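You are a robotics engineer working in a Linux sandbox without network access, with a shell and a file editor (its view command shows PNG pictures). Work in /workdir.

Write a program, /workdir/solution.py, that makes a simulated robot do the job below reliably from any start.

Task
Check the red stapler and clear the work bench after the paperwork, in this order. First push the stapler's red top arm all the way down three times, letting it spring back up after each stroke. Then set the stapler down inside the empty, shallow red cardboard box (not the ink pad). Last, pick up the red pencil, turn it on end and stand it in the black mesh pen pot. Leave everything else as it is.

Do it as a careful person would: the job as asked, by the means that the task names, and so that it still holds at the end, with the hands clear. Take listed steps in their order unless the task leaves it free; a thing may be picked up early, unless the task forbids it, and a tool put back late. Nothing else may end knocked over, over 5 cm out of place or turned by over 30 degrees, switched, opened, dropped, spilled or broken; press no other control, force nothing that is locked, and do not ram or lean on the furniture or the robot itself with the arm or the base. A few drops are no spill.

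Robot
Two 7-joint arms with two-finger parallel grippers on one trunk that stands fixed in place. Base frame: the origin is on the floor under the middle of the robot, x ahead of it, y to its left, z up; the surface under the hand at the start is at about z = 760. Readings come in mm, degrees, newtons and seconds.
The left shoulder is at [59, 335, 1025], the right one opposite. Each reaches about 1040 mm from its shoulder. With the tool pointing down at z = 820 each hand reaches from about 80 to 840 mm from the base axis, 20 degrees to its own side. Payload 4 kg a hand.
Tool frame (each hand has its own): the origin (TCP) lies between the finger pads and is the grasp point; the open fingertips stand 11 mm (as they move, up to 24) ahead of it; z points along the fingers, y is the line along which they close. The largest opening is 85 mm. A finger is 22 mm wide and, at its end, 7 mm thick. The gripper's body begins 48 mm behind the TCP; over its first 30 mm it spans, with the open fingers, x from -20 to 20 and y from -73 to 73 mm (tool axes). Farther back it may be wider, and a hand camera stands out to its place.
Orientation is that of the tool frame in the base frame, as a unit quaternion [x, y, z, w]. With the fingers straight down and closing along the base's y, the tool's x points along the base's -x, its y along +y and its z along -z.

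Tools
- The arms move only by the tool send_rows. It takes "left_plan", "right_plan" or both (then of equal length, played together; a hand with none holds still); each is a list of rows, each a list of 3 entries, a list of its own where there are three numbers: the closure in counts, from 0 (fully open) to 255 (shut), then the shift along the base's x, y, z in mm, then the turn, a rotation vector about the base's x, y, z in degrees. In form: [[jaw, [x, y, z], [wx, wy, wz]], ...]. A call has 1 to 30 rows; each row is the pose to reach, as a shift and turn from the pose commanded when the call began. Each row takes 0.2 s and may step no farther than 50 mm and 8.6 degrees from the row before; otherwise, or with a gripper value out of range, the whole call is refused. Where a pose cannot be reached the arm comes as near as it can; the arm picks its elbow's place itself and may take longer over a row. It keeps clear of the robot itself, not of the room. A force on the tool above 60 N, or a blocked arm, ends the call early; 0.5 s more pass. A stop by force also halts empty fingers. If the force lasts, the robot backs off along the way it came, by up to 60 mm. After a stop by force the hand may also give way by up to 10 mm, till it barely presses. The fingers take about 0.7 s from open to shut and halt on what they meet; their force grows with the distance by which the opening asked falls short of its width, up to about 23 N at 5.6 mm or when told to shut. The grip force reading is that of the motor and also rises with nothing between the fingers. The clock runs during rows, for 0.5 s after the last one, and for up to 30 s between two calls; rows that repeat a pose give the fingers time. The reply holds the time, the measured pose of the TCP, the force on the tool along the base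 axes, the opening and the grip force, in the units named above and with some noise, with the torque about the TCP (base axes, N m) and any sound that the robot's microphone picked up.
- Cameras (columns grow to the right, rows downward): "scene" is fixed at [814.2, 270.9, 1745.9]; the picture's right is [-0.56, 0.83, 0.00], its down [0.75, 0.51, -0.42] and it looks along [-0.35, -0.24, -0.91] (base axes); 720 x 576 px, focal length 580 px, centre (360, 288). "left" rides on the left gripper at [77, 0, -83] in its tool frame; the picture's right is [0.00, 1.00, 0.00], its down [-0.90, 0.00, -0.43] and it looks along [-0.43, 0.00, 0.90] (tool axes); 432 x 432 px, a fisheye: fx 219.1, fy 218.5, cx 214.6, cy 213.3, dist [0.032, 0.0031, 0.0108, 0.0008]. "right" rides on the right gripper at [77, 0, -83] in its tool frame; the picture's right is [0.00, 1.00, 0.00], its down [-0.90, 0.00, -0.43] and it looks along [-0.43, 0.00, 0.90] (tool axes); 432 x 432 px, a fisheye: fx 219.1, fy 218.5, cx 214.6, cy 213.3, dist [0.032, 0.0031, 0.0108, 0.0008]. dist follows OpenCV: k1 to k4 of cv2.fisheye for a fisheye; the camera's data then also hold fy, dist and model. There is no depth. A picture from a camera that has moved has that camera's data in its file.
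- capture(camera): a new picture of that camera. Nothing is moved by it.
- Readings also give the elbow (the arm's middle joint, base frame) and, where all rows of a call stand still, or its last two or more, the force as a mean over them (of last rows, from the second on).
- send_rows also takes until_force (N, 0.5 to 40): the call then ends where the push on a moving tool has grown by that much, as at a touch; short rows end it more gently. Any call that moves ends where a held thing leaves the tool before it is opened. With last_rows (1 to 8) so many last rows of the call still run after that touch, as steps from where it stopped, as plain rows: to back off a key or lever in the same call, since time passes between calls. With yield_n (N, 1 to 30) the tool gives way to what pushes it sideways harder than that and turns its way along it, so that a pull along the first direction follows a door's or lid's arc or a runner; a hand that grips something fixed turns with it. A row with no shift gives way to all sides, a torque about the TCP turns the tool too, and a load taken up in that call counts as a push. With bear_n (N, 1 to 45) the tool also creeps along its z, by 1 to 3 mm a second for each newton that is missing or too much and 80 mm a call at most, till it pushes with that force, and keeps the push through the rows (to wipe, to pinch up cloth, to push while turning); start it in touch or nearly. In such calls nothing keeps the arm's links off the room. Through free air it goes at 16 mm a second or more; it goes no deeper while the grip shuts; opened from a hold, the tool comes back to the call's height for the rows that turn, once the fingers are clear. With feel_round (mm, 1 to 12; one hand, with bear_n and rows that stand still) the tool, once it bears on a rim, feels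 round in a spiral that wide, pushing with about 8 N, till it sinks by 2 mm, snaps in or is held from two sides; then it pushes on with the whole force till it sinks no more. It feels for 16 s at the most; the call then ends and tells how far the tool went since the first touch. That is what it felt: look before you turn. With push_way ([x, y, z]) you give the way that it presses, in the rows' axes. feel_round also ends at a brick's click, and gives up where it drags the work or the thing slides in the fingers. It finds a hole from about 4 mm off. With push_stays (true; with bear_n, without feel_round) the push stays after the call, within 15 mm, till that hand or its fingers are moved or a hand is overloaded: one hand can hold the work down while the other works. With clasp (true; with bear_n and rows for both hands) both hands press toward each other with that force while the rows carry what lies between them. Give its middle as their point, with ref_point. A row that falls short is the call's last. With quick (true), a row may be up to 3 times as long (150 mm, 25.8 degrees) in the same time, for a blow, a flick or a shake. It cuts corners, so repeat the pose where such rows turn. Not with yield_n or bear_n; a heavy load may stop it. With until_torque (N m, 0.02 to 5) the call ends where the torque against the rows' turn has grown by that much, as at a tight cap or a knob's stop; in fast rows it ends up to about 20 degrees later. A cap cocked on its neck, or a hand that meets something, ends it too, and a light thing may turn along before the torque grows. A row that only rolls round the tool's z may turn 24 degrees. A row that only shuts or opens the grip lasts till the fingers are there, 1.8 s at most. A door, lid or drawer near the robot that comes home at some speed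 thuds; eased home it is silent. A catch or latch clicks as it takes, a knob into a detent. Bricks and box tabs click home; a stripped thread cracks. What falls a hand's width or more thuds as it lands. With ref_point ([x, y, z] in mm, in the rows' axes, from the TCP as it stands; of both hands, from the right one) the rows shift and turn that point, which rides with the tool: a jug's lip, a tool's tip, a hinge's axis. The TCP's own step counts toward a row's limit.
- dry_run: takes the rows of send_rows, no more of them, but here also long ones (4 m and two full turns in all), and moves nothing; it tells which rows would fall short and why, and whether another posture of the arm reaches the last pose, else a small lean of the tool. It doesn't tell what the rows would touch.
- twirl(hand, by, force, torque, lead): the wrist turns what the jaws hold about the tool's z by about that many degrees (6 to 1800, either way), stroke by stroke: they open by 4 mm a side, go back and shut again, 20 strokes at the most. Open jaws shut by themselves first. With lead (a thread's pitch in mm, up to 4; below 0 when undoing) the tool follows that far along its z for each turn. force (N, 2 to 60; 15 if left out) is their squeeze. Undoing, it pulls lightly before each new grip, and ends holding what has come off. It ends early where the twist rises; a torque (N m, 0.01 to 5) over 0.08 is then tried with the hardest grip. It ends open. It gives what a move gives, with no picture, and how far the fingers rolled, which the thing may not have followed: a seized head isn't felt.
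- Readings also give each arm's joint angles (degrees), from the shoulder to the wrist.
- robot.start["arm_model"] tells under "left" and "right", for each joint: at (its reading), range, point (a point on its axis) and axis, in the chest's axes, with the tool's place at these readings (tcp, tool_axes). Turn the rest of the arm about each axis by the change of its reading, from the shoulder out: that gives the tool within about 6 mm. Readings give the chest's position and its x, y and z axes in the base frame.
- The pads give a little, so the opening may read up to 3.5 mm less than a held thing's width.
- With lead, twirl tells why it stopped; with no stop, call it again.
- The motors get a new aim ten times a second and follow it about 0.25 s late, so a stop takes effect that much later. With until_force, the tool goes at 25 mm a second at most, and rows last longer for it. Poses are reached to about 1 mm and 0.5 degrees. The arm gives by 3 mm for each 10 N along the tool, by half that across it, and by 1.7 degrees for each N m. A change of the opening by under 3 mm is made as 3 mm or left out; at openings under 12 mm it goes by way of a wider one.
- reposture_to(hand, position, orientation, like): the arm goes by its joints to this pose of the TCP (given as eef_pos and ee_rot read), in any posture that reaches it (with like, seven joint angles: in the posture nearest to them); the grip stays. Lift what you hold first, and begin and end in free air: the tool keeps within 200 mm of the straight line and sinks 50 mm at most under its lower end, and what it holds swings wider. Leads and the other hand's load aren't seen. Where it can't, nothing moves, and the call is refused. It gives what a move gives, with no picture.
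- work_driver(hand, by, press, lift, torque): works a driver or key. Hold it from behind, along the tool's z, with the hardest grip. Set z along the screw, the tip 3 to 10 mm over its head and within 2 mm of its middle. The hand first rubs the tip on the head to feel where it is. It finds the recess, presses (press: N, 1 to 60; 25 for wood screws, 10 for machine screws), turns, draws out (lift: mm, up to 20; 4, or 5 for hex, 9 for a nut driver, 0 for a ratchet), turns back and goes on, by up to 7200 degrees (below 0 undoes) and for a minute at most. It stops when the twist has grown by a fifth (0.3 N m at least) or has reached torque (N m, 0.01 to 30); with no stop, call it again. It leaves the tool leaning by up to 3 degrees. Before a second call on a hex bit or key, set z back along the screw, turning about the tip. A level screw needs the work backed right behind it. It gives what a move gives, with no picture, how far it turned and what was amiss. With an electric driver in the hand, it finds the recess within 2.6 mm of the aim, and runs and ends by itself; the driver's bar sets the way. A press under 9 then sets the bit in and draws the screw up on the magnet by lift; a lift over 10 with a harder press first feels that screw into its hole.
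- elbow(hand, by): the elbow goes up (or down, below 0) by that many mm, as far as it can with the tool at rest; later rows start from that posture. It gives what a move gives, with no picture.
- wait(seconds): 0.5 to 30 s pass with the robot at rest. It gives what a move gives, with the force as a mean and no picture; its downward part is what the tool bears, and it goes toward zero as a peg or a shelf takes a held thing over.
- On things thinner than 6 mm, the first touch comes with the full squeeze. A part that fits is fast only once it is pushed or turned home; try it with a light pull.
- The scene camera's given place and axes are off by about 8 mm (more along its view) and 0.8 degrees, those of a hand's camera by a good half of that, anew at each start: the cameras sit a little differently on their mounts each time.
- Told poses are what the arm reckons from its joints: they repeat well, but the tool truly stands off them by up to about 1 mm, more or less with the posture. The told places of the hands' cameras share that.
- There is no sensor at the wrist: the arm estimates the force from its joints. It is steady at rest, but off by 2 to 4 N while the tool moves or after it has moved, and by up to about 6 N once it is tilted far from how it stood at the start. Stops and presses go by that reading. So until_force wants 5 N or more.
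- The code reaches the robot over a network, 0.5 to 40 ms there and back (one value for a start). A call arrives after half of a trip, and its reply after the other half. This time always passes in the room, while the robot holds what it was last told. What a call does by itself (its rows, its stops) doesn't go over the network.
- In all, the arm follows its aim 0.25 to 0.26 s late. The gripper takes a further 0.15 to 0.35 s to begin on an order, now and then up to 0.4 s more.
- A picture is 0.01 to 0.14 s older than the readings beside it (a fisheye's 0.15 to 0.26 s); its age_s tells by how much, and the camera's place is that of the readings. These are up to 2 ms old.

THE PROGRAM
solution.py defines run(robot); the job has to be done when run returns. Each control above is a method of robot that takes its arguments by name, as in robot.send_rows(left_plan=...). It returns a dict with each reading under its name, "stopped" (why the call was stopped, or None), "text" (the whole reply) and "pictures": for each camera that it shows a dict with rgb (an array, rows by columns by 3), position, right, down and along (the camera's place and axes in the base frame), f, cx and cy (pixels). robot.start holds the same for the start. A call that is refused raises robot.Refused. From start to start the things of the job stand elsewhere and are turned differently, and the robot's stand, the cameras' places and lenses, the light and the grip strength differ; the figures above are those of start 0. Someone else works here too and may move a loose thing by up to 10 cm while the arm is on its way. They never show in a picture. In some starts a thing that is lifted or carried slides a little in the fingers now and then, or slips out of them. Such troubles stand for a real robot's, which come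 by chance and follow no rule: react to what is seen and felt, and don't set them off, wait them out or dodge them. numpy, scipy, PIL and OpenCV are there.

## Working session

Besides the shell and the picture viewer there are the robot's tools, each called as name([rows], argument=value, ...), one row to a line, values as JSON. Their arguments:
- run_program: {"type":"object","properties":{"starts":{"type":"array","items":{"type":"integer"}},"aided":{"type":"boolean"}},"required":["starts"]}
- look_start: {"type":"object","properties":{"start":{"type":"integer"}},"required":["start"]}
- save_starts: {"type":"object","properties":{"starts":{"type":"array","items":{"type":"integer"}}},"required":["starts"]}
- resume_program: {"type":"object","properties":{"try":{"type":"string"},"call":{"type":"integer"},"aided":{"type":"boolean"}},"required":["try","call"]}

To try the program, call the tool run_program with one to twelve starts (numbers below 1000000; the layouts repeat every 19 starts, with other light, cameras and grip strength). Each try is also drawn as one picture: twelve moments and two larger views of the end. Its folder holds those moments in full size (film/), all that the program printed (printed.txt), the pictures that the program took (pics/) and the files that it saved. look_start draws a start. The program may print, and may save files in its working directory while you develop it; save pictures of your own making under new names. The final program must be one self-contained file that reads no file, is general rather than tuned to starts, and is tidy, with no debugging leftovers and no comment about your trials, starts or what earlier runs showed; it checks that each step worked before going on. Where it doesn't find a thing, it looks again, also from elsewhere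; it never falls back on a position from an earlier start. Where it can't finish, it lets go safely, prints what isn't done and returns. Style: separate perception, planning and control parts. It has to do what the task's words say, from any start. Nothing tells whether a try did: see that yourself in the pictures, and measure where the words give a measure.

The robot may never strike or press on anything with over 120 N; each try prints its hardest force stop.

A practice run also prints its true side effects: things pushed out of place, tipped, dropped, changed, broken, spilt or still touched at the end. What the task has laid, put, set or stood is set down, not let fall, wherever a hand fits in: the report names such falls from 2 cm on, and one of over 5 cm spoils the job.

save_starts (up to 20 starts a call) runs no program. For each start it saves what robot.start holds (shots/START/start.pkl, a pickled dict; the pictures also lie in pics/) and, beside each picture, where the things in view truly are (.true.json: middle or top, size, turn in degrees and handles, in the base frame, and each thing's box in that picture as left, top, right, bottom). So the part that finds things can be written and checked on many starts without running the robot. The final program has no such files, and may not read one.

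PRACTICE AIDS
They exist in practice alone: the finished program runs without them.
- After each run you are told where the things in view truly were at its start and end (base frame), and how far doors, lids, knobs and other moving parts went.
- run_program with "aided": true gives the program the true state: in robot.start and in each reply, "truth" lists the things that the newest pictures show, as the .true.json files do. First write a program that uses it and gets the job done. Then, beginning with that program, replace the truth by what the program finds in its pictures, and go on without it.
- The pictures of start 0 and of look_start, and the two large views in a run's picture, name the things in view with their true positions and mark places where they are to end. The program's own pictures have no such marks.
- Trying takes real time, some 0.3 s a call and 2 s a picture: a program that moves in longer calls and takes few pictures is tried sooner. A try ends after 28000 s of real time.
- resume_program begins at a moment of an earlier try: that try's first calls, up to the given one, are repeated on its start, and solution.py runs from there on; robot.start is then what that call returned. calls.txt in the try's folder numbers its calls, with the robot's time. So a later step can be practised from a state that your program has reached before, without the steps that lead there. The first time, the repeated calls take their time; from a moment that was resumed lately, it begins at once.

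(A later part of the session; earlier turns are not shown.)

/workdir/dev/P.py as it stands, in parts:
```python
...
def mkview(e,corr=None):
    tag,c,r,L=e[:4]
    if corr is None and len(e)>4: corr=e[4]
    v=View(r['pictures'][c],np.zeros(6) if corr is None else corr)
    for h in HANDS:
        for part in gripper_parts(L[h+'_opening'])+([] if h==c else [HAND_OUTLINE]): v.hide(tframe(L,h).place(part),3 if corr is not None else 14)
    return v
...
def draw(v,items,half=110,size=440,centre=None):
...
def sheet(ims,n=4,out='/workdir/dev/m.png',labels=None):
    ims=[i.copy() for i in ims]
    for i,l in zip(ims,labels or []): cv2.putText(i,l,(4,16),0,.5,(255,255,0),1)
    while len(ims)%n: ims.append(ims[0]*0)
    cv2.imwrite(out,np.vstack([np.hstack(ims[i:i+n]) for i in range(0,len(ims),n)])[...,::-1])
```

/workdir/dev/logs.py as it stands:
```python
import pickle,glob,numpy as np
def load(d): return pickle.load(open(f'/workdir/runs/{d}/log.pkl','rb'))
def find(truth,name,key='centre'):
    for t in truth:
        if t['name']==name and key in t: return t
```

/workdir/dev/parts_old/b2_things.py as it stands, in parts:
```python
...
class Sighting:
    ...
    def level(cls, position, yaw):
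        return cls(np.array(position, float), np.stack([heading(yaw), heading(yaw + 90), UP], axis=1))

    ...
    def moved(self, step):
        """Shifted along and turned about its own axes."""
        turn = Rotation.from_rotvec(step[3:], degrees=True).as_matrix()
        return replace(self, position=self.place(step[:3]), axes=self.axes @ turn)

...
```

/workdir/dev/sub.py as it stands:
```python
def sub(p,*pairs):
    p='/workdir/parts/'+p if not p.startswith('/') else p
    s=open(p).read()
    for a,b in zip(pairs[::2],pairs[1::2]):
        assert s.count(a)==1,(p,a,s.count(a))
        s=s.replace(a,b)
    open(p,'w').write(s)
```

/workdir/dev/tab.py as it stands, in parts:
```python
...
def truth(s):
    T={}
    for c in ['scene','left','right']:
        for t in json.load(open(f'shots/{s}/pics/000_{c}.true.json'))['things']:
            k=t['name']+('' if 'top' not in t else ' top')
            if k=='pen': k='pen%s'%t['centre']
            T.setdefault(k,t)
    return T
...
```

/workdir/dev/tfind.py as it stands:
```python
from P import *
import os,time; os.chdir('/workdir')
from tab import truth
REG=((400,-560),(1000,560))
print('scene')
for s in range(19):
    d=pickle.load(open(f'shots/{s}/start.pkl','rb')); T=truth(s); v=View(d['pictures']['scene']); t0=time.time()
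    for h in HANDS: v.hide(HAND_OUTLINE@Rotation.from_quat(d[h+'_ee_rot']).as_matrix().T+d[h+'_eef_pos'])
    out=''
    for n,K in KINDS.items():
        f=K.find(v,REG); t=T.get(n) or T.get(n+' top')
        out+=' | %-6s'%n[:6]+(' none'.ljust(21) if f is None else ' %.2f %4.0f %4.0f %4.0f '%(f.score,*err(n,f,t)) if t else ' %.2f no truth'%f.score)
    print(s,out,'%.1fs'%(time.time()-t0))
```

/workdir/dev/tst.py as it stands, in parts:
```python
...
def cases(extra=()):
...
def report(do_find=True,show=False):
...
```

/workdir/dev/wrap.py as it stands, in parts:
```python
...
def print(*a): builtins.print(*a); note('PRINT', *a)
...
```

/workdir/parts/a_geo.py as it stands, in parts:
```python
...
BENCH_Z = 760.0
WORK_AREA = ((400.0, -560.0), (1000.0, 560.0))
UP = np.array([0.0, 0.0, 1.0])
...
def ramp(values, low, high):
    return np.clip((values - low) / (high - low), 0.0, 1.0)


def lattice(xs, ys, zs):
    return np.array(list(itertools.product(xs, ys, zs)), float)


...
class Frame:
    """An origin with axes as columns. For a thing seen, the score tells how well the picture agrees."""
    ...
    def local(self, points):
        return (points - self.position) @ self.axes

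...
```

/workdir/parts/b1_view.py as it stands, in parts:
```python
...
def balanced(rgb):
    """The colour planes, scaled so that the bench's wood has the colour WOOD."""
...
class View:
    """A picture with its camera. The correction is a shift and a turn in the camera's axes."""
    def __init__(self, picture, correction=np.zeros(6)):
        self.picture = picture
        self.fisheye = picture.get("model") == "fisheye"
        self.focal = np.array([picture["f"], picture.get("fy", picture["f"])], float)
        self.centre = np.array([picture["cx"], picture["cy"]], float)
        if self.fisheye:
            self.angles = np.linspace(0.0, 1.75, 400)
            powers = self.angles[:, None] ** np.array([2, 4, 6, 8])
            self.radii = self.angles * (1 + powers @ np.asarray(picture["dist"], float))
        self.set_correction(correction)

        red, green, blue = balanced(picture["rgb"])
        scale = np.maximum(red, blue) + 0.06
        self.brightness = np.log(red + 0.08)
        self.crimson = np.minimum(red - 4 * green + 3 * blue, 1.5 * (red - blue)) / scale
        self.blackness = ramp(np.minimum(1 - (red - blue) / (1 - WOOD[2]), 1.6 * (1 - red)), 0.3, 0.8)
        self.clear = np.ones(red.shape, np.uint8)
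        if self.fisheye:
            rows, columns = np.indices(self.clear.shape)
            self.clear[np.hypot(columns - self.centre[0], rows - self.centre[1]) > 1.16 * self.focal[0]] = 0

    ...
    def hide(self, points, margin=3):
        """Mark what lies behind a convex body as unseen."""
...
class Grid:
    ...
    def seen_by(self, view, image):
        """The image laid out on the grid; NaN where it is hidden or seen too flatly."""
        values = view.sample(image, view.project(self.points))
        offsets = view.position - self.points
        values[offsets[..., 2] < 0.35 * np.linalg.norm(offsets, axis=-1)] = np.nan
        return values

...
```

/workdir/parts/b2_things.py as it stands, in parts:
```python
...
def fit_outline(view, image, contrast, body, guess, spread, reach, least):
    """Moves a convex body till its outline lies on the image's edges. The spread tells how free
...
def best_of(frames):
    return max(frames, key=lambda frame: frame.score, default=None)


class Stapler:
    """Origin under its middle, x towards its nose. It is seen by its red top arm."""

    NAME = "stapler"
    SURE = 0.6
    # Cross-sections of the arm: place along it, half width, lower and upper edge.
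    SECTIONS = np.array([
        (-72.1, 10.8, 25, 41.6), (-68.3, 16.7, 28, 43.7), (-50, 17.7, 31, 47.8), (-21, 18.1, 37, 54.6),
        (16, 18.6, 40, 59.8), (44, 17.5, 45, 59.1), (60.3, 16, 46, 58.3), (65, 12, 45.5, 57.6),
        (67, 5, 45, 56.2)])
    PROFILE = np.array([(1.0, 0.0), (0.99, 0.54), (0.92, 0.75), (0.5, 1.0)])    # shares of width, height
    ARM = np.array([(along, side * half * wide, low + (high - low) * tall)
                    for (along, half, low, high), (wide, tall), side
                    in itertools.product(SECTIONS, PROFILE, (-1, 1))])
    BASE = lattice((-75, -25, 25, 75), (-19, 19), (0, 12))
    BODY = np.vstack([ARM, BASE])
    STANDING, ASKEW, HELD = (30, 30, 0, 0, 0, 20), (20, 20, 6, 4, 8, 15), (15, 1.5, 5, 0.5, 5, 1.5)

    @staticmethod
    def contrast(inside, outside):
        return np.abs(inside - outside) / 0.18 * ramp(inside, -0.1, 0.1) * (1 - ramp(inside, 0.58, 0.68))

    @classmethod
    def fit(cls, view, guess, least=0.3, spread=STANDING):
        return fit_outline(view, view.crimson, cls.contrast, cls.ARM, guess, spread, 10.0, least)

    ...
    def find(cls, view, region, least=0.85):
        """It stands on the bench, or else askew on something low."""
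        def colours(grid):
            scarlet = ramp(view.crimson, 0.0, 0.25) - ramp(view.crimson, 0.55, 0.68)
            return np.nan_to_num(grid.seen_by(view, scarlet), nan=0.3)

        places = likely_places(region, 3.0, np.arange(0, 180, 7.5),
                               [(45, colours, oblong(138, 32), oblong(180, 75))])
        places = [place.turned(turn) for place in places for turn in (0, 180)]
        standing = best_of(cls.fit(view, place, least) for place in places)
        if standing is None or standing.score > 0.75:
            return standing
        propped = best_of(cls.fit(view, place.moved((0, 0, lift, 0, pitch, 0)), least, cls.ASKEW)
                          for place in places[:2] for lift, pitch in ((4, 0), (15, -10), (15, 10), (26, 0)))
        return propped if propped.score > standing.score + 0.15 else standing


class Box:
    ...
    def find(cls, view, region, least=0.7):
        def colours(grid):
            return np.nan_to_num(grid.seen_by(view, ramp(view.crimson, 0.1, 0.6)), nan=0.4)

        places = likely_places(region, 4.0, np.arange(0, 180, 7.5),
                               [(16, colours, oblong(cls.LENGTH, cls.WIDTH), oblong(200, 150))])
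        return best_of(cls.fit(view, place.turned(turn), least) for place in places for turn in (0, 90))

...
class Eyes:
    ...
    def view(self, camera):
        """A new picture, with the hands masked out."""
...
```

```bash
cd /workdir/dev && cat > t15.py <<'EOF'
import tst,P,sys
from P import *
S=P.Stapler
ARM0=S.ARM.copy()
allc=tst.cases(); tst.cases=lambda:[c for c in allc if 'box' in c[0]]
def variant(dz,lo,hi,b0,b1,k,sc,base,both):
    S.ARM=ARM0-dz*UP; BODY=np.vstack([S.ARM,base])
    def maps(view):
        if not hasattr(view,'_s'):
            card=ramp(view.crimson,b0,b1); K=np.ones((k,k),np.uint8)
            fringe=np.minimum(cv2.dilate(ramp(-view.crimson,0,.1),K),cv2.dilate(card,K)) if k else 0*card
            view._s=[(1-np.maximum(np.maximum(1-ramp(view.crimson,a,b),card),fringe)).astype(np.float32) for a,b in ((-.15,.45),(lo,hi))]
        return view._s
    def fit(view,guess,least=.3,spread=(30,30,1,0,0,20)):
        a=P.fit_outline(view,maps(view)[0],lambda i,o:(i-o)/.3,S.ARM,guess,spread,10.,least)
        if both==2: b=P.fit_outline(view,view.crimson,lambda i,o:(o-i)/sc*ramp(o,.55,.7),BODY,guess,spread,10.,least)
        else: b=P.fit_outline(view,maps(view)[1],lambda i,o:(i-o)/sc,BODY,guess,spread,10.,least)
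        return best_of([a,b]) if both else b
    S.fit=staticmethod(fit)
B1=lattice((-75,75),(-19,19),(0,12)); B2=np.vstack([lattice((-75,75),(-10,10),(0,10)),lattice((-66,66),(-19,19),(0,10))])
for a in ((1.5,-.2,.1,.5,.8,5,.3,B1,0),(1.5,-.2,.1,.5,.8,5,.3,B2,0),(1.5,-.2,.1,.5,.8,0,.3,B2,0),(1.5,-.2,.1,.5,.8,5,.3,B2,1),(1.5,-.2,.1,.5,.8,5,.15,B2,2)):
    print(a[:7],a[8]); variant(*a); tst.report(show=a[8]==1)
EOF
time python t15.py 2>&1 | cut -c1-190
```

```text
(1.5, -0.2, 0.1, 0.5, 0.8, 5, 0.3) 0
hover/box      n= 11 fit min 0.61 p10 0.67 med 0.72 bias [-3.7  0.2  4. ] max [9.1 1.5 7.7 1.1] | find min 0.56 p10 0.56 med 0.76 flips 2 max [12.  4. 15.]
near/box       n= 12 fit min 0.45 p10 0.56 med 0.65 bias [ 0.6 -0.1  2.1] max [6.2 2.8 9.  8. ] | find min 0.00 p10 0.00 med 0.00 flips 0 max [0. 0. 0.]
scene-raw/box  n= 17 fit min 0.00 p10 0.00 med 0.00 bias [0. 0. 0.] max [0. 0. 0. 0.] | find min 0.00 p10 0.54 med 0.72 flips 5 max [234. 206.  41.]
scene/box      n=  9 fit min 0.45 p10 0.50 med 0.62 bias [1.4 1.1 0.4] max [2.3 1.5 0.8 1.3] | find min 0.58 p10 0.59 med 0.82 flips 2 max [ 3.  5. 22.]
(1.5, -0.2, 0.1, 0.5, 0.8, 5, 0.3) 0
hover/box      n= 11 fit min 0.55 p10 0.63 med 0.75 bias [-3.1  0.   4.2] max [8.9 1.5 7.9 1.2] | find min 0.72 p10 0.74 med 0.81 flips 0 max [10.  5. 14.]
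near/box       n= 12 fit min 0.36 p10 0.56 med 0.75 bias [1.  0.3 1.9] max [5.1 2.4 5.9 1. ] | find min 0.00 p10 0.00 med 0.00 flips 0 max [0. 0. 0.]
scene-raw/box  n= 17 fit min 0.00 p10 0.00 med 0.00 bias [0. 0. 0.] max [0. 0. 0. 0.] | find min 0.00 p10 0.54 med 0.70 flips 8 max [234. 206.  35.]
scene/box      n=  9 fit min 0.52 p10 0.55 med 0.63 bias [1.6 0.9 0.7] max [2.  1.6 1.  0.8] | find min 0.60 p10 0.61 med 0.82 flips 5 max [ 3.  7. 28.]
(1.5, -0.2, 0.1, 0.5, 0.8, 0, 0.3) 0
hover/box      n= 11 fit min 0.33 p10 0.41 med 0.64 bias [-4.5  0.1  5.4] max [12.9  1.5  7.4  1.2] | find min 0.70 p10 0.70 med 0.83 flips 2 max [13.  4. 14.]
near/box       n= 12 fit min 0.36 p10 0.46 med 0.62 bias [1.4 0.6 1.7] max [10.  11.7  5.9 14.1] | find min 0.00 p10 0.00 med 0.00 flips 0 max [0. 0. 0.]
scene-raw/box  n= 17 fit min 0.00 p10 0.00 med 0.00 bias [0. 0. 0.] max [0. 0. 0. 0.] | find min 0.00 p10 0.56 med 0.75 flips 4 max [234. 206.  30.]
scene/box      n=  9 fit min 0.52 p10 0.58 med 0.73 bias [1.8 0.8 0.6] max [2.  1.6 1.  0.8] | find min 0.67 p10 0.70 med 0.75 flips 2 max [ 2.  5. 28.]
(1.5, -0.2, 0.1, 0.5, 0.8, 5, 0.3) 1
hover/box      n= 11 fit min 0.55 p10 0.63 med 0.75 bias [-3.1  0.   4.2] max [8.9 1.5 7.9 1.2] | find min 0.72 p10 0.74 med 0.81 flips 0 max [10.  5. 14.]
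near/box       n= 12 fit min 0.69 p10 0.75 med 0.86 bias [1.  0.6 2.3] max [1.6 2.1 5.4 1.3] | find min 0.00 p10 0.00 med 0.00 flips 0 max [0. 0. 0.]
scene-raw/box  n= 17 fit min 0.00 p10 0.00 med 0.00 bias [0. 0. 0.] max [0. 0. 0. 0.] | find min 0.00 p10 0.64 med 0.74 flips 7 max [234. 206.  31.]
scene/box      n=  9 fit min 0.56 p10 0.61 med 0.75 bias [0.6 0.1 0.5] max [5.2 1.6 0.7 2.5] | find min 0.74 p10 0.78 med 0.84 flips 3 max [ 8.  9. 28.]
(1.5, -0.2, 0.1, 0.5, 0.8, 5, 0.15) 2
hover/box      n= 11 fit min 0.51 p10 0.51 med 0.67 bias [-5.9  0.1  5.1] max [11.   1.6  7.8  1.1] | find min 0.60 p10 0.64 med 0.79 flips 2 max [11.  3. 15.]
near/box       n= 12 fit min 0.69 p10 0.75 med 0.85 bias [1.  0.6 2.5] max [1.7 2.1 4.3 1.3] | find min 0.00 p10 0.00 med 0.00 flips 0 max [0. 0. 0.]
scene-raw/box  n= 17 fit min 0.00 p10 0.00 med 0.00 bias [0. 0. 0.] max [0. 0. 0. 0.] | find min 0.00 p10 0.58 med 0.65 flips 10 max [234. 206.  24.]
scene/box      n=  9 fit min 0.56 p10 0.59 med 0.64 bias [0.6 0.1 0.5] max [5.4 1.6 0.7 2.5] | find min 0.62 p10 0.64 med 0.82 flips 1 max [10. 18. 27.]
real	0m34.275s
user	0m33.842s
sys	0m0.604s
```

```bash
cd /workdir/dev && cat > t15.py <<'EOF'
import tst,P,sys
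from P import *
S=P.Stapler
S.ARM=S.ARM-1.5*UP
ims=[];lab=[]
for cat,d,i,e,corr,g,t in tst.cases():
    if cat!='hover/box': continue
    v=mkview(e,corr)
    card=ramp(v.crimson,.5,.8); K=np.ones((5,5),np.uint8)
    fringe=np.minimum(cv2.dilate(ramp(-v.crimson,0,.1),K),cv2.dilate(card,K))
    m=(1-np.maximum(np.maximum(1-ramp(v.crimson,-.15,.45),card),fringe)).astype(np.float32)
    f=P.fit_outline(v,m,lambda i,o:(i-o)/.3,S.ARM,g,(30,30,0,0,0,20),10.,.3)
    ims.append(draw(v,[(S,g)],100,400)); lab.append('%s %.2f %s'%(d[4:],f.score,g.local(f.position).round(1)))
    v.picture=dict(rgb=np.dstack([m*255]*3).astype(np.uint8)); ims.append(draw(v,[(S,f)],100,400)); lab.append('')
sheet(ims[:16],4,labels=lab)
EOF
python t15.py
```

```text
(no output)
```

View /workdir/dev/m.png

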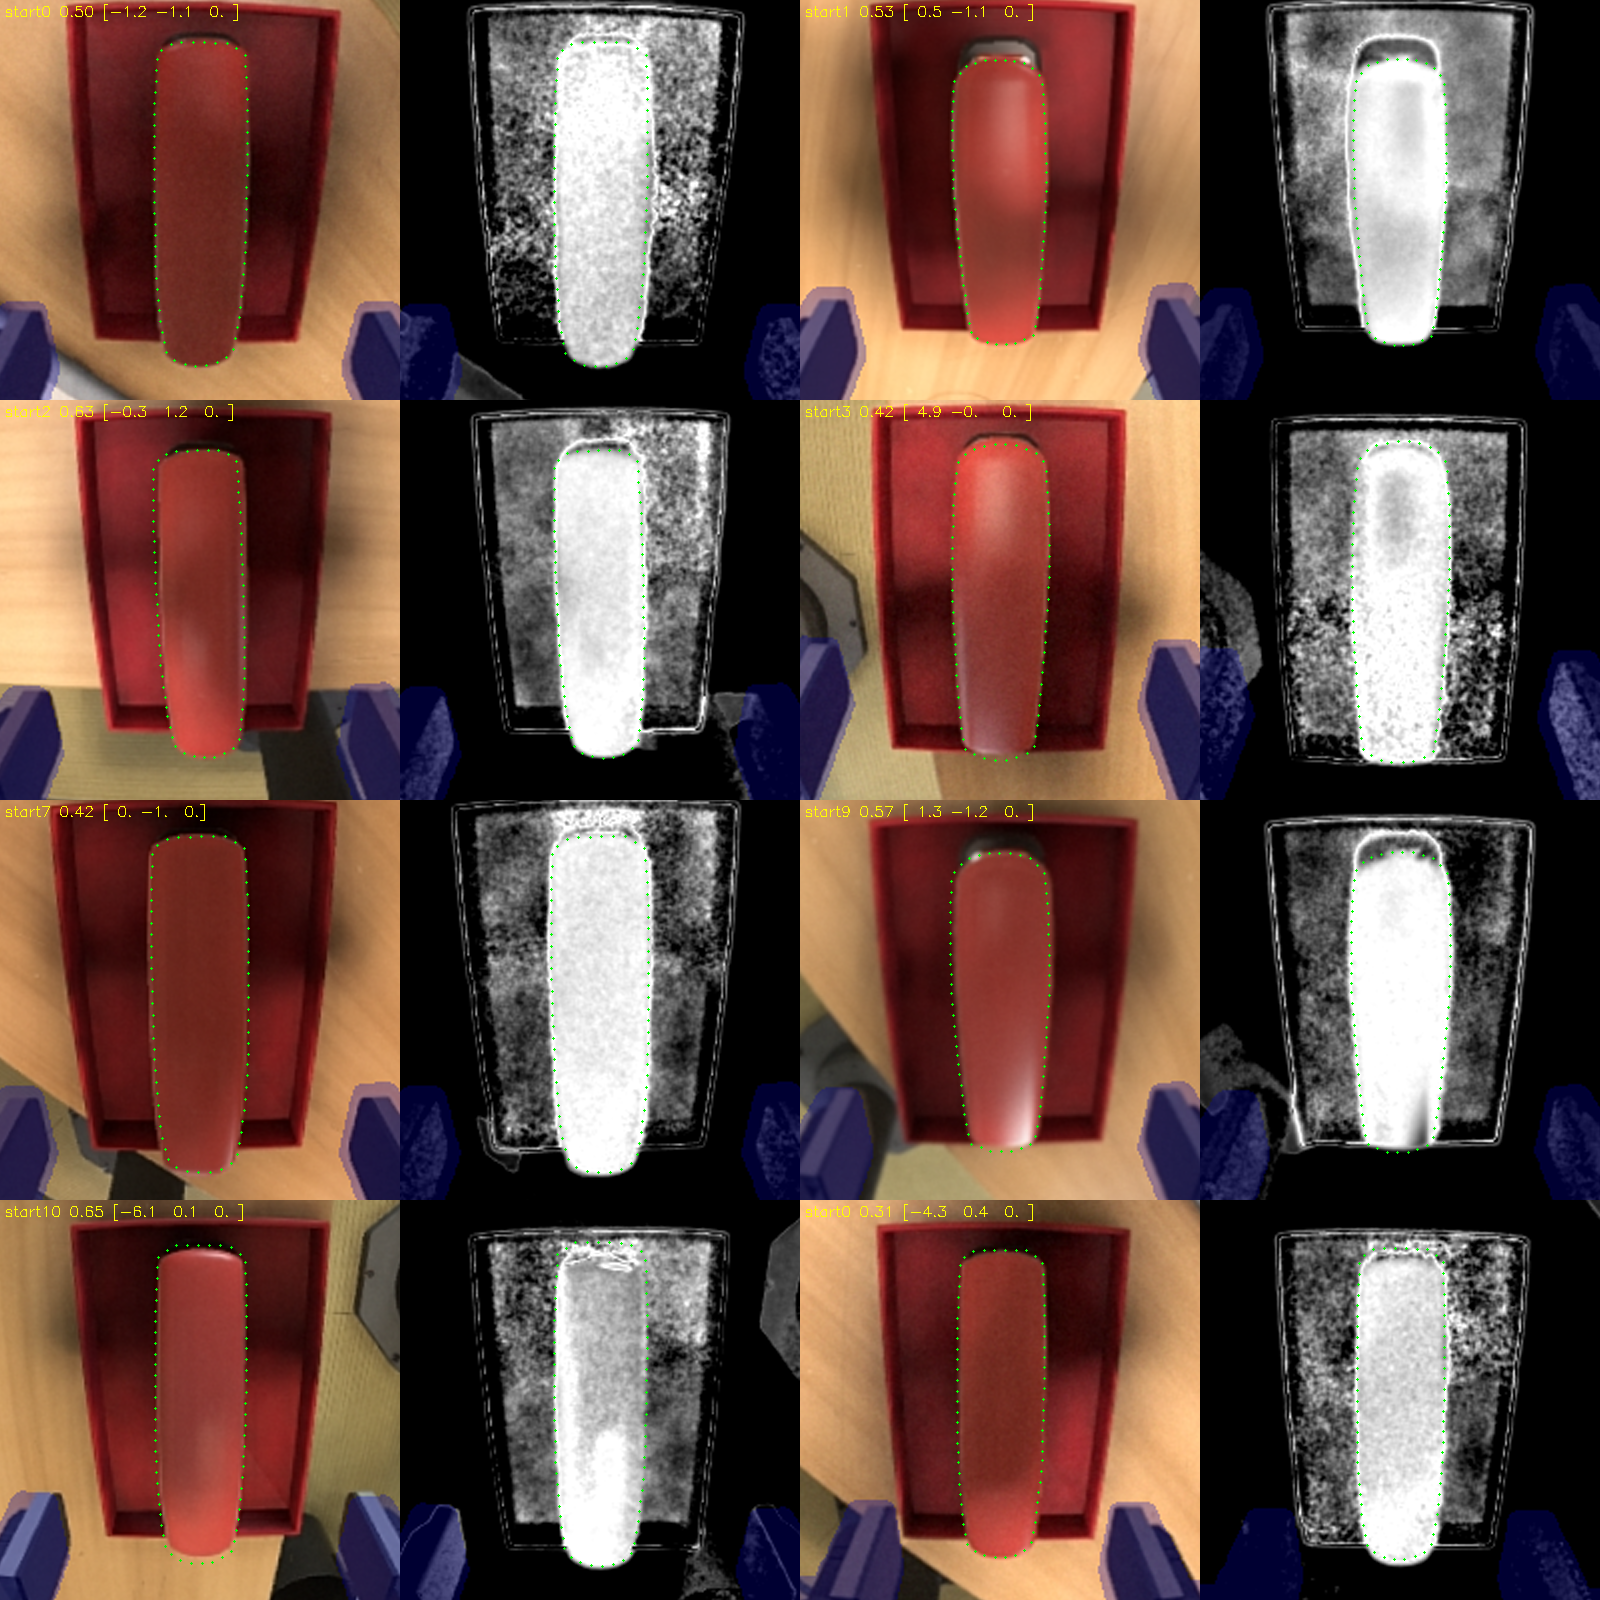

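```bash
cd /workdir/dev && cat > t15.py <<'EOF'
import tst,P,sys
from P import *
S=P.Stapler
S.ARM=S.ARM-1.5*UP
allc=tst.cases(); tst.cases=lambda:[c for c in allc if 'box' in c[0]]
def variant(mk,sc,zs=1):
    def fit(view,guess,least=.3,spread=(30,30,zs,0,0,20)):
        if not hasattr(view,'_s'): view._s=mk(view,*balanced(view.picture['rgb'])).astype(np.float32)
        return P.fit_outline(view,view._s,lambda i,o:(i-o)/sc,S.ARM,guess,spread,10.,least)
    S.fit=staticmethod(fit)
K=np.ones((5,5),np.uint8)
def A(b0,b1,f0,f1,op):
    def mk(v,r,g,b):
        c=v.crimson*(r+.06)/(r+.01); card=ramp(c,b0,b1)
        fringe=np.minimum(cv2.dilate(1-ramp(v.crimson,f0,f1),K),cv2.dilate(card,K))
        m=(1-np.maximum(np.maximum(1-ramp(v.crimson,-.15,.45),card),fringe)).astype(np.float32)
        return cv2.morphologyEx(m,cv2.MORPH_OPEN,np.ones((op,op),np.uint8))
    return mk
def B(b0,b1,op,pw):
    def mk(v,r,g,b):
        c=v.crimson*(r+.06)/(r+.01); card=ramp(c,b0,b1)
        m=(np.minimum(ramp(v.crimson,-.15,.45),1-.7*card)*np.minimum(g/.25,1)**pw).astype(np.float32)
        return cv2.morphologyEx(m,cv2.MORPH_OPEN,np.ones((op,op),np.uint8))
    return mk
for n,mk,sc in (('A1',A(.55,.9,-.1,0,1),.3),('A2',A(.55,.9,.1,.25,1),.3),('A3',A(.55,.9,-.1,0,4),.25),('A4',A(.55,.9,-1,-.9,5),.25),('B1',B(.55,.9,5,.5),.2),('B2',B(.55,.9,5,1),.2),('B3',B(.55,.9,3,1),.2)):
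    print(n); variant(mk,sc); tst.report()
EOF
time python t15.py 2>&1 | cut -c1-190
```

```text
A1
hover/box      n= 11 fit min 0.35 p10 0.51 med 0.70 bias [-3.8  0.   5. ] max [11.   1.6  7.5  1.1] | find min 0.68 p10 0.70 med 0.80 flips 4 max [12.  6. 15.]
near/box       n= 12 fit min 0.48 p10 0.75 med 0.83 bias [1.  0.5 2.4] max [ 1.8  3.5 10.9  1.3] | find min 0.00 p10 0.00 med 0.00 flips 0 max [0. 0. 0.]
scene-raw/box  n= 17 fit min 0.00 p10 0.00 med 0.00 bias [0. 0. 0.] max [0. 0. 0. 0.] | find min 0.00 p10 0.48 med 0.68 flips 11 max [234. 206.  25.]
scene/box      n=  9 fit min 0.49 p10 0.50 med 0.73 bias [ 1.6 -0.   0.4] max [2.3 1.9 0.7 2.5] | find min 0.67 p10 0.68 med 0.72 flips 2 max [12. 16. 30.]
A2
hover/box      n= 11 fit min 0.45 p10 0.51 med 0.67 bias [-2.5  0.   3.1] max [7.8 1.5 5.5 0.9] | find min 0.61 p10 0.68 med 0.75 flips 4 max [11.  4. 13.]
near/box       n= 12 fit min 0.44 p10 0.67 med 0.81 bias [1.  0.  2.3] max [ 1.7  3.7 10.7  2.2] | find min 0.00 p10 0.00 med 0.00 flips 0 max [0. 0. 0.]
scene-raw/box  n= 17 fit min 0.00 p10 0.00 med 0.00 bias [0. 0. 0.] max [0. 0. 0. 0.] | find min 0.00 p10 0.48 med 0.67 flips 10 max [234. 206.  21.]
scene/box      n=  9 fit min 0.50 p10 0.51 med 0.77 bias [ 1.6 -0.   0.4] max [2.7 1.8 0.8 2.1] | find min 0.69 p10 0.69 med 0.74 flips 2 max [12. 13. 30.]
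A3
hover/box      n= 11 fit min 0.49 p10 0.55 med 0.68 bias [-1.9  0.9  3.7] max [7.1 2.3 6.  0.9] | find min 0.62 p10 0.62 med 0.78 flips 5 max [10.  4. 14.]
near/box       n= 12 fit min 0.47 p10 0.62 med 0.83 bias [1.3 0.4 2.4] max [ 2.2  3.3 12.2  4.7] | find min 0.00 p10 0.00 med 0.00 flips 0 max [0. 0. 0.]
scene-raw/box  n= 17 fit min 0.00 p10 0.00 med 0.00 bias [0. 0. 0.] max [0. 0. 0. 0.] | find min 0.00 p10 0.70 med 0.76 flips 9 max [234. 206.  26.]
scene/box      n=  9 fit min 0.60 p10 0.63 med 0.73 bias [-0.1  1.1  0.5] max [2.6 3.1 0.8 0.9] | find min 0.59 p10 0.62 med 0.83 flips 2 max [ 8.  4. 18.]
A4
hover/box      n= 11 fit min 0.48 p10 0.53 med 0.67 bias [-3.4  0.   3.6] max [7.9 1.5 5.5 1. ] | find min 0.59 p10 0.63 med 0.79 flips 6 max [11.  3. 14.]
near/box       n= 12 fit min 0.48 p10 0.61 med 0.82 bias [1.  0.1 2.4] max [ 1.8  2.9 12.   5.7] | find min 0.00 p10 0.00 med 0.00 flips 0 max [0. 0. 0.]
scene-raw/box  n= 17 fit min 0.00 p10 0.00 med 0.00 bias [0. 0. 0.] max [0. 0. 0. 0.] | find min 0.00 p10 0.68 med 0.75 flips 9 max [234. 206.  35.]
scene/box      n=  9 fit min 0.58 p10 0.60 med 0.75 bias [1.4 0.1 0.6] max [1.9 1.1 0.9 1.1] | find min 0.57 p10 0.61 med 0.78 flips 2 max [ 6.  6. 20.]
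B1
hover/box      n= 11 fit min 0.50 p10 0.55 med 0.80 bias [-0.7  0.   2.6] max [8.  1.3 4.7 0.9] | find min 0.68 p10 0.80 med 0.83 flips 2 max [10.  1. 10.]
near/box       n= 12 fit min 0.45 p10 0.59 med 0.85 bias [0.8 0.4 2. ] max [ 1.8  2.8 11.8  3.6] | find min 0.00 p10 0.00 med 0.00 flips 0 max [0. 0. 0.]
scene-raw/box  n= 17 fit min 0.00 p10 0.00 med 0.00 bias [0. 0. 0.] max [0. 0. 0. 0.] | find min 0.00 p10 0.74 med 0.87 flips 5 max [234. 206.  25.]
scene/box      n=  9 fit min 0.66 p10 0.69 med 0.76 bias [ 1.8 -0.2  0.5] max [2.1 1.  0.6 0.5] | find min 0.65 p10 0.68 med 0.78 flips 2 max [ 4.  4. 17.]
B2
hover/box      n= 11 fit min 0.64 p10 0.65 med 0.85 bias [-0.5  0.2  1.3] max [4.  1.3 4.1 0.9] | find min 0.74 p10 0.74 med 0.86 flips 1 max [3. 1. 8.]
near/box       n= 12 fit min 0.47 p10 0.83 med 0.87 bias [1.  0.8 1.8] max [ 1.7  2.7 11.3  1.6] | find min 0.00 p10 0.00 med 0.00 flips 0 max [0. 0. 0.]
scene-raw/box  n= 17 fit min 0.00 p10 0.00 med 0.00 bias [0. 0. 0.] max [0. 0. 0. 0.] | find min 0.00 p10 0.73 med 0.86 flips 6 max [234. 206.  19.]
scene/box      n=  9 fit min 0.76 p10 0.77 med 0.79 bias [ 1.9 -0.3  0.4] max [2.3 1.2 0.5 0.6] | find min 0.75 p10 0.75 med 0.78 flips 1 max [4. 3. 4.]
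B3
hover/box      n= 11 fit min 0.64 p10 0.65 med 0.85 bias [-0.5  0.1  1.2] max [3.9 1.2 4.  1. ] | find min 0.73 p10 0.74 med 0.86 flips 1 max [2. 1. 8.]
near/box       n= 12 fit min 0.46 p10 0.57 med 0.86 bias [0.9 0.7 1.8] max [ 1.8  1.9 11.1  1.1] | find min 0.00 p10 0.00 med 0.00 flips 0 max [0. 0. 0.]
scene-raw/box  n= 17 fit min 0.00 p10 0.00 med 0.00 bias [0. 0. 0.] max [0. 0. 0. 0.] | find min 0.00 p10 0.73 med 0.80 flips 6 max [234. 206.  19.]
scene/box      n=  9 fit min 0.77 p10 0.77 med 0.82 bias [ 1.8 -0.2  0.3] max [2.2 1.2 0.4 0.5] | find min 0.76 p10 0.76 med 0.85 flips 0 max [3. 3. 4.]
real	0m33.593s
user	0m33.065s
sys	0m0.684s
```

```bash
cd /workdir/dev && python - <<'EOF'
s=open('t15.py').read()
s=s.replace("tst.cases=lambda:[c for c in allc if 'box' in c[0]]","tst.cases=lambda:[c for c in allc if 'raw' not in c[0]]")
s=s[:s.index('def A(')]+'''
def B(lo,hi,b0,b1,w,op,cap):
    def mk(v,r,g,b):
        m=(np.minimum(ramp(v.crimson,lo,hi),1-w*ramp(v.crimson,b0,b1))*np.minimum(g/cap,1)).astype(np.float32)
        return cv2.morphologyEx(m,cv2.MORPH_OPEN,np.ones((op,op),np.uint8))
    return mk
for a,sc in (((-.15,.45,.5,.8,.7,4,.25),.2),((-.1,.35,.5,.8,.7,5,.25),.2),((-.1,.35,.5,.8,.7,3,.2),.2),((0,.3,.5,.8,.6,5,.3),.15),((-.2,.4,.5,.8,.7,5,.25),.15)):
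    print(a,sc); variant(B(*a),sc); tst.report(show=a[0]==-.2)
'''
open('t15.py','w').write(s)
EOF
time python t15.py 2>&1 | cut -c1-190
```

```text
(-0.15, 0.45, 0.5, 0.8, 0.7, 4, 0.25) 0.2
hover          n= 56 fit min 0.70 p10 0.82 med 0.92 bias [ 0.2 -1.5 -1. ] max [2.7 5.9 5.3 0.9] | find min 0.67 p10 0.84 med 0.94 flips 0 max [3. 6. 5.]
hover/box      n= 11 fit min 0.66 p10 0.67 med 0.86 bias [0.4 0.9 1.5] max [2.8 2.1 4.1 0.9] | find min 0.74 p10 0.75 med 0.86 flips 1 max [2. 2. 8.]
near           n= 97 fit min 0.00 p10 0.67 med 0.91 bias [ 0.3 -0.4 -0.5] max [4.1 4.5 6.3 2. ] | find min 0.00 p10 0.00 med 0.00 flips 0 max [0. 0. 0.]
near/box       n= 12 fit min 0.83 p10 0.84 med 0.89 bias [1.4 1.  1.8] max [2.1 3.2 4.5 1.5] | find min 0.00 p10 0.00 med 0.00 flips 0 max [0. 0. 0.]
scene          n= 18 fit min 0.79 p10 0.90 med 0.93 bias [ 1.9  1.2 -0.4] max [ 8.4 25.   0.5  1. ] | find min 0.79 p10 0.90 med 0.93 flips 0 max [ 8. 25.  1.]
scene/box      n=  9 fit min 0.76 p10 0.77 med 0.83 bias [0.3 0.1 0.3] max [2.4 3.  0.5 0.6] | find min 0.75 p10 0.76 med 0.86 flips 0 max [3. 3. 6.]
(-0.1, 0.35, 0.5, 0.8, 0.7, 5, 0.25) 0.2
hover          n= 56 fit min 0.64 p10 0.80 med 0.91 bias [ 0.1 -0.8 -1. ] max [3.2 5.  5.5 1. ] | find min 0.68 p10 0.80 med 0.92 flips 0 max [3. 5. 6.]
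hover/box      n= 11 fit min 0.65 p10 0.65 med 0.86 bias [-0.6  0.2  1.7] max [5.4 1.3 3.9 1. ] | find min 0.76 p10 0.77 med 0.86 flips 1 max [3. 1. 7.]
near           n= 97 fit min 0.00 p10 0.66 med 0.91 bias [ 0.2 -0.  -0.6] max [3.7 4.2 6.  2.9] | find min 0.00 p10 0.00 med 0.00 flips 0 max [0. 0. 0.]
near/box       n= 12 fit min 0.82 p10 0.85 med 0.90 bias [1.1 0.7 1.6] max [1.6 1.7 4.2 0.9] | find min 0.00 p10 0.00 med 0.00 flips 0 max [0. 0. 0.]
scene          n= 18 fit min 0.06 p10 0.84 med 0.94 bias [ 0.3  0.7 -0.3] max [ 7.2 23.1  0.4  0.9] | find min 0.83 p10 0.89 med 0.94 flips 0 max [ 7. 23.  0.]
scene/box      n=  9 fit min 0.75 p10 0.76 med 0.80 bias [ 1.7 -0.2  0.4] max [2.  1.4 0.5 0.6] | find min 0.73 p10 0.77 med 0.82 flips 1 max [ 6.  4. 16.]
(-0.1, 0.35, 0.5, 0.8, 0.7, 3, 0.2) 0.2
hover          n= 56 fit min 0.61 p10 0.79 med 0.91 bias [ 0.1 -0.8 -1. ] max [3.2 5.  5.5 1. ] | find min 0.68 p10 0.81 med 0.93 flips 1 max [3. 5. 6.]
hover/box      n= 11 fit min 0.24 p10 0.48 med 0.79 bias [-0.7  0.2  2.4] max [8.7 1.2 4.2 0.9] | find min 0.71 p10 0.72 med 0.82 flips 2 max [10.  2.  8.]
near           n= 97 fit min 0.00 p10 0.71 med 0.92 bias [ 0.2  0.  -0.7] max [3.6 4.2 6.  3.2] | find min 0.00 p10 0.00 med 0.00 flips 0 max [0. 0. 0.]
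near/box       n= 12 fit min 0.49 p10 0.68 med 0.87 bias [0.8 0.7 1.7] max [ 1.6  1.8 11.3  1.5] | find min 0.00 p10 0.00 med 0.00 flips 0 max [0. 0. 0.]
scene          n= 18 fit min 0.00 p10 0.83 med 0.93 bias [ 0.3  0.7 -0.3] max [11.8 23.   0.4  1. ] | find min 0.83 p10 0.88 med 0.94 flips 0 max [ 7. 23.  0.]
scene/box      n=  9 fit min 0.60 p10 0.61 med 0.76 bias [ 1.8 -0.1  0.5] max [2.2 1.9 0.5 1.3] | find min 0.72 p10 0.73 med 0.80 flips 0 max [12. 13. 29.]
(0, 0.3, 0.5, 0.8, 0.6, 5, 0.3) 0.15
hover          n= 56 fit min 0.70 p10 0.77 med 0.90 bias [ 0.2 -0.8 -1.4] max [3. 5. 6. 1.] | find min 0.66 p10 0.78 med 0.92 flips 0 max [3. 5. 6.]
hover/box      n= 11 fit min 0.65 p10 0.67 med 0.89 bias [-0.1  0.1  1. ] max [3.4 1.4 3.4 0.9] | find min 0.77 p10 0.81 med 0.89 flips 1 max [3. 1. 6.]
near           n= 97 fit min 0.00 p10 0.64 med 0.89 bias [ 0.2  0.1 -0.8] max [3.8 3.9 6.  4.3] | find min 0.00 p10 0.00 med 0.00 flips 0 max [0. 0. 0.]
near/box       n= 12 fit min 0.46 p10 0.82 med 0.88 bias [1.2 0.6 1.4] max [ 2.4 12.9  4.1 16.3] | find min 0.00 p10 0.00 med 0.00 flips 0 max [0. 0. 0.]
scene          n= 18 fit min 0.02 p10 0.84 med 0.91 bias [ 0.3  0.7 -0.4] max [ 7.2 23.1  0.5  2.3] | find min 0.78 p10 0.87 med 0.91 flips 0 max [ 7. 23.  1.]
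scene/box      n=  9 fit min 0.78 p10 0.81 med 0.82 bias [ 1.9 -0.3  0.4] max [2.2 1.3 0.4 0.5] | find min 0.75 p10 0.76 med 0.78 flips 0 max [2. 3. 4.]
(-0.2, 0.4, 0.5, 0.8, 0.7, 5, 0.25) 0.15
hover          n= 56 fit min 0.66 p10 0.78 med 0.92 bias [ 0.  -0.8 -0.7] max [3.3 5.1 5.  0.9] | find min 0.68 p10 0.79 med 0.93 flips 0 max [3. 5. 5.]
hover/box      n= 11 fit min 0.66 p10 0.67 med 0.86 bias [-0.5  0.2  1.8] max [5.4 1.3 4.  1. ] | find min 0.77 p10 0.77 med 0.87 flips 0 max [4. 1. 7.]
near           n= 97 fit min 0.00 p10 0.80 med 0.91 bias [ 0.2 -0.1 -0.4] max [3.5 4.4 6.  2.6] | find min 0.00 p10 0.00 med 0.00 flips 0 max [0. 0. 0.]
near/box       n= 12 fit min 0.83 p10 0.85 med 0.90 bias [1.1 0.7 1.7] max [1.6 1.7 4.3 0.8] | find min 0.00 p10 0.00 med 0.00 flips 0 max [0. 0. 0.]
scene          n= 18 fit min 0.19 p10 0.86 med 0.95 bias [ 0.3  0.7 -0.2] max [ 7.1 23.1  0.4 17.7] | find min 0.81 p10 0.91 med 0.96 flips 0 max [ 7. 23.  0.]
scene/box      n=  9 fit min 0.77 p10 0.77 med 0.82 bias [ 1.8 -0.2  0.4] max [2.  1.3 0.5 0.6] | find min 0.75 p10 0.76 med 0.85 flips 1 max [ 5.  5. 16.]
real	0m55.916s
user	0m54.566s
sys	0m1.526s
```

View /workdir/dev/m.png

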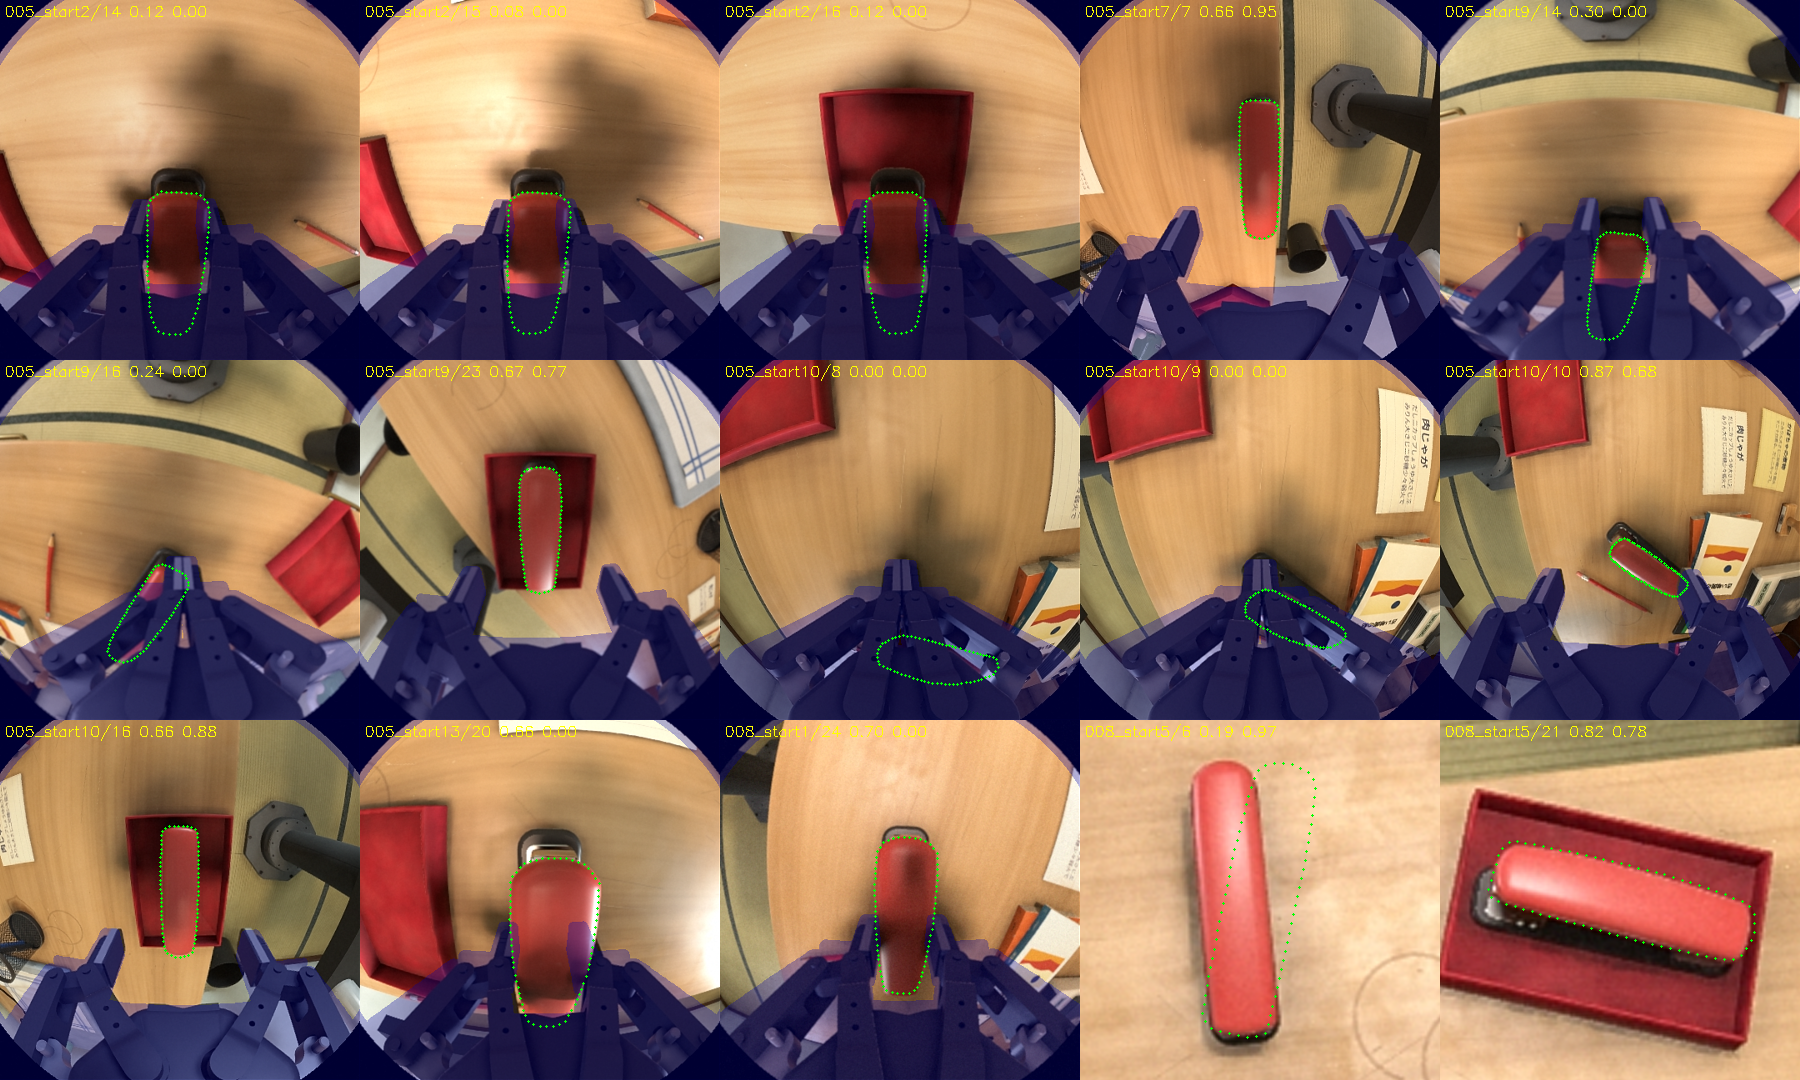

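```bash
cd /workdir/dev && python - <<'EOF'
from sub import sub
sub('b1_view.py',
'''        self.blackness = ramp(''','''        # The stapler's arm is paler and less crimson than the box, whose thin fringes are left out.
        shade = np.minimum(ramp(self.crimson, -0.2, 0.4), 1 - 0.7 * ramp(self.crimson, 0.5, 0.8))
        self.scarlet = cv2.morphologyEx(shade * ramp(green, 0.0, 0.25), cv2.MORPH_OPEN, np.ones((5, 5)))
        self.blackness = ramp(''')
sub('b2_things.py',
'''        (-72.1, 10.8, 25, 41.6), (-68.3, 16.7, 28, 43.7), (-50, 17.7, 31, 47.8), (-21, 18.1, 37, 54.6),
        (16, 18.6, 40, 59.8), (44, 17.5, 45, 59.1), (60.3, 16, 46, 58.3), (65, 12, 45.5, 57.6),
        (67, 5, 45, 56.2)])''',
'''        (-72.1, 10.8, 23.5, 40.1), (-68.3, 16.7, 26.5, 42.2), (-50, 17.7, 29.5, 46.3), (-21, 18.1, 35.5, 53.1),
        (16, 18.6, 38.5, 58.3), (44, 17.5, 43.5, 57.6), (60.3, 16, 44.5, 56.8), (65, 12, 44, 56.1),
        (67, 5, 43.5, 54.7)])''',
'''STANDING, ASKEW, HELD = (30, 30, 0, 0, 0, 20)''','''STANDING, ASKEW, HELD = (30, 30, 1, 0, 0, 20)''',
'''        return np.abs(inside - outside) / 0.18 * ramp(inside, -0.1, 0.1) * (1 - ramp(inside, 0.58, 0.68))''',
'''        return (inside - outside) / 0.15''',
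'''fit_outline(view, view.crimson, cls.contrast, cls.ARM''','''fit_outline(view, view.scarlet, cls.contrast, cls.ARM''',
'''            scarlet = ramp(view.crimson, 0.0, 0.25) - ramp(view.crimson, 0.55, 0.68)
            return np.nan_to_num(grid.seen_by(view, scarlet), nan=0.3)
''','''            return np.nan_to_num(grid.seen_by(view, ramp(view.scarlet, 0.2, 0.5)), nan=0.3)
''',
'''        if standing is None or standing.score > 0.75:
            return standing
        propped = best_of(cls.fit(view, place.moved((0, 0, lift, 0, pitch, 0)), least, cls.ASKEW)
                          for place in places[:2] for lift, pitch in ((4, 0), (15, -10), (15, 10), (26, 0)))
        return propped if propped.score > standing.score + 0.15 else standing
''','''        if standing and standing.score < 0.7:
            propped = best_of(cls.fit(view, place.moved((0, 0, lift, 0, pitch, 0)), least, cls.ASKEW)
                              for place in places[:2] for lift, pitch in ((4, 0), (15, -10), (15, 10), (26, 0)))
            if propped.score > standing.score + 0.15:
                return propped
        return standing and standing.moved((0, 0, BENCH_Z - standing.position[2], 0, 0, 0))
''')
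EOF
cat > t16.py <<'EOF'
from P import *
import os; os.chdir('/workdir')
from tab import truth
import tst
out=[];ims=[];lab=[]
for s in range(19):
    d=pickle.load(open(f'shots/{s}/start.pkl','rb')); T=truth(s)
    for c in ('scene','left','right'):
        v=View(d['pictures'][c]); t=T['stapler']; g=Frame.level(np.array(t['centre'])-16*UP,t['yaw']+180)
        v.hide(g.place(Stapler.BODY),16); f=Stapler.find(v,WORK_AREA)
        if f: out.append((f.score,s,c,v,f))
for d in ('008_start0','008_start1','008_start5','008_start8'):
    for i,e in enumerate(load(d)):
        t=find(e[2]['truth'],'stapler')
        if 'locate' in e[0] or 'calib' in e[0]:
            v=mkview(e)
            if t: v.hide(Frame.level(np.array(t['centre'])-16*UP,t['yaw']+180).place(Stapler.BODY),12)
            f=Stapler.find(v,WORK_AREA)
            if f: out.append((f.score,d,i,v,f))
out.sort(key=lambda o:-o[0]); print([('%.2f'%o[0],)+o[1:3] for o in out[:10]])
sheet([draw(o[3],[(Stapler,o[4])],80,300) for o in out[:5]],5,labels=['%.2f'%o[0] for o in out[:5]])
EOF
python tst.py | cut -c1-190; python tfind.py | cut -c1-34 | paste - - - -; python t16.py
```

```text
hover          n= 56 fit min 0.66 p10 0.78 med 0.92 bias [ 0.  -0.8 -0.7] max [3.3 5.1 5.  0.9] | find min 0.68 p10 0.79 med 0.93 flips 0 max [3. 5. 1.]
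hover/box      n= 11 fit min 0.66 p10 0.67 med 0.86 bias [-0.5  0.2  1.8] max [5.4 1.3 4.  1. ] | find min 0.77 p10 0.77 med 0.86 flips 0 max [4. 1. 7.]
near           n= 97 fit min 0.00 p10 0.80 med 0.91 bias [ 0.2 -0.1 -0.4] max [3.5 4.4 6.  2.6] | find min 0.00 p10 0.00 med 0.00 flips 0 max [0. 0. 0.]
near/box       n= 12 fit min 0.83 p10 0.85 med 0.90 bias [1.1 0.7 1.7] max [1.6 1.7 4.3 0.8] | find min 0.00 p10 0.00 med 0.00 flips 0 max [0. 0. 0.]
scene          n= 18 fit min 0.19 p10 0.86 med 0.95 bias [ 0.3  0.7 -0.2] max [ 7.1 23.1  0.4 17.7] | find min 0.81 p10 0.91 med 0.96 flips 0 max [ 7. 23.  0.]
scene-raw      n= 33 fit min 0.00 p10 0.00 med 0.00 bias [0. 0. 0.] max [0. 0. 0. 0.] | find min 0.70 p10 0.74 med 0.89 flips 3 max [22. 42. 28.]
scene-raw/box  n= 17 fit min 0.00 p10 0.00 med 0.00 bias [0. 0. 0.] max [0. 0. 0. 0.] | find min 0.28 p10 0.44 med 0.49 flips 6 max [167. 173.  13.]
scene/box      n=  9 fit min 0.77 p10 0.77 med 0.82 bias [ 1.8 -0.2  0.4] max [2.  1.3 0.5 0.6] | find min 0.45 p10 0.46 med 0.53 flips 4 max [108. 114.   4.]
scene	0  | staple 0.87    7   17   -0  |	1  | staple 0.97    2   23   -1  |	2  | staple 0.91   -8   -3    1  |
3  | staple 0.97  -15    9    0  |	4  | staple 0.91  -18   -6    0  |	5  | staple 0.98   -0   14   -0  |	6  | staple 0.97   -7   10    1  |
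7  | staple 0.82  -10   15 -175  |	8  | staple 0.91   -7    2    0  |	9  | staple 0.84   12   12    0  |	10  | staple 0.95   -7    6    2  
11  | staple 0.92   23   15    1  	12  | staple 0.92  -18   -6   -0  	13  | staple 0.94    8    1    0  	14  | staple 0.91   14   -3    1  
15  | staple 0.98  -15   14    0  	16  | staple 0.85   -5    5    0  	17  | staple 0.95    3   -5   -0  	18  | staple 0.95  -12    9    1  
[('0.89', 0, 'left'), ('0.88', 4, 'left'), ('0.88', 13, 'right'), ('0.87', 14, 'left'), ('0.87', 8, 'left'), ('0.86', 12, 'left'), ('0.86', 18, 'right'), ('0.85', 0, 'right'), ('0.84', 6, 'right'), ('0.74', 15, 'left')]
```

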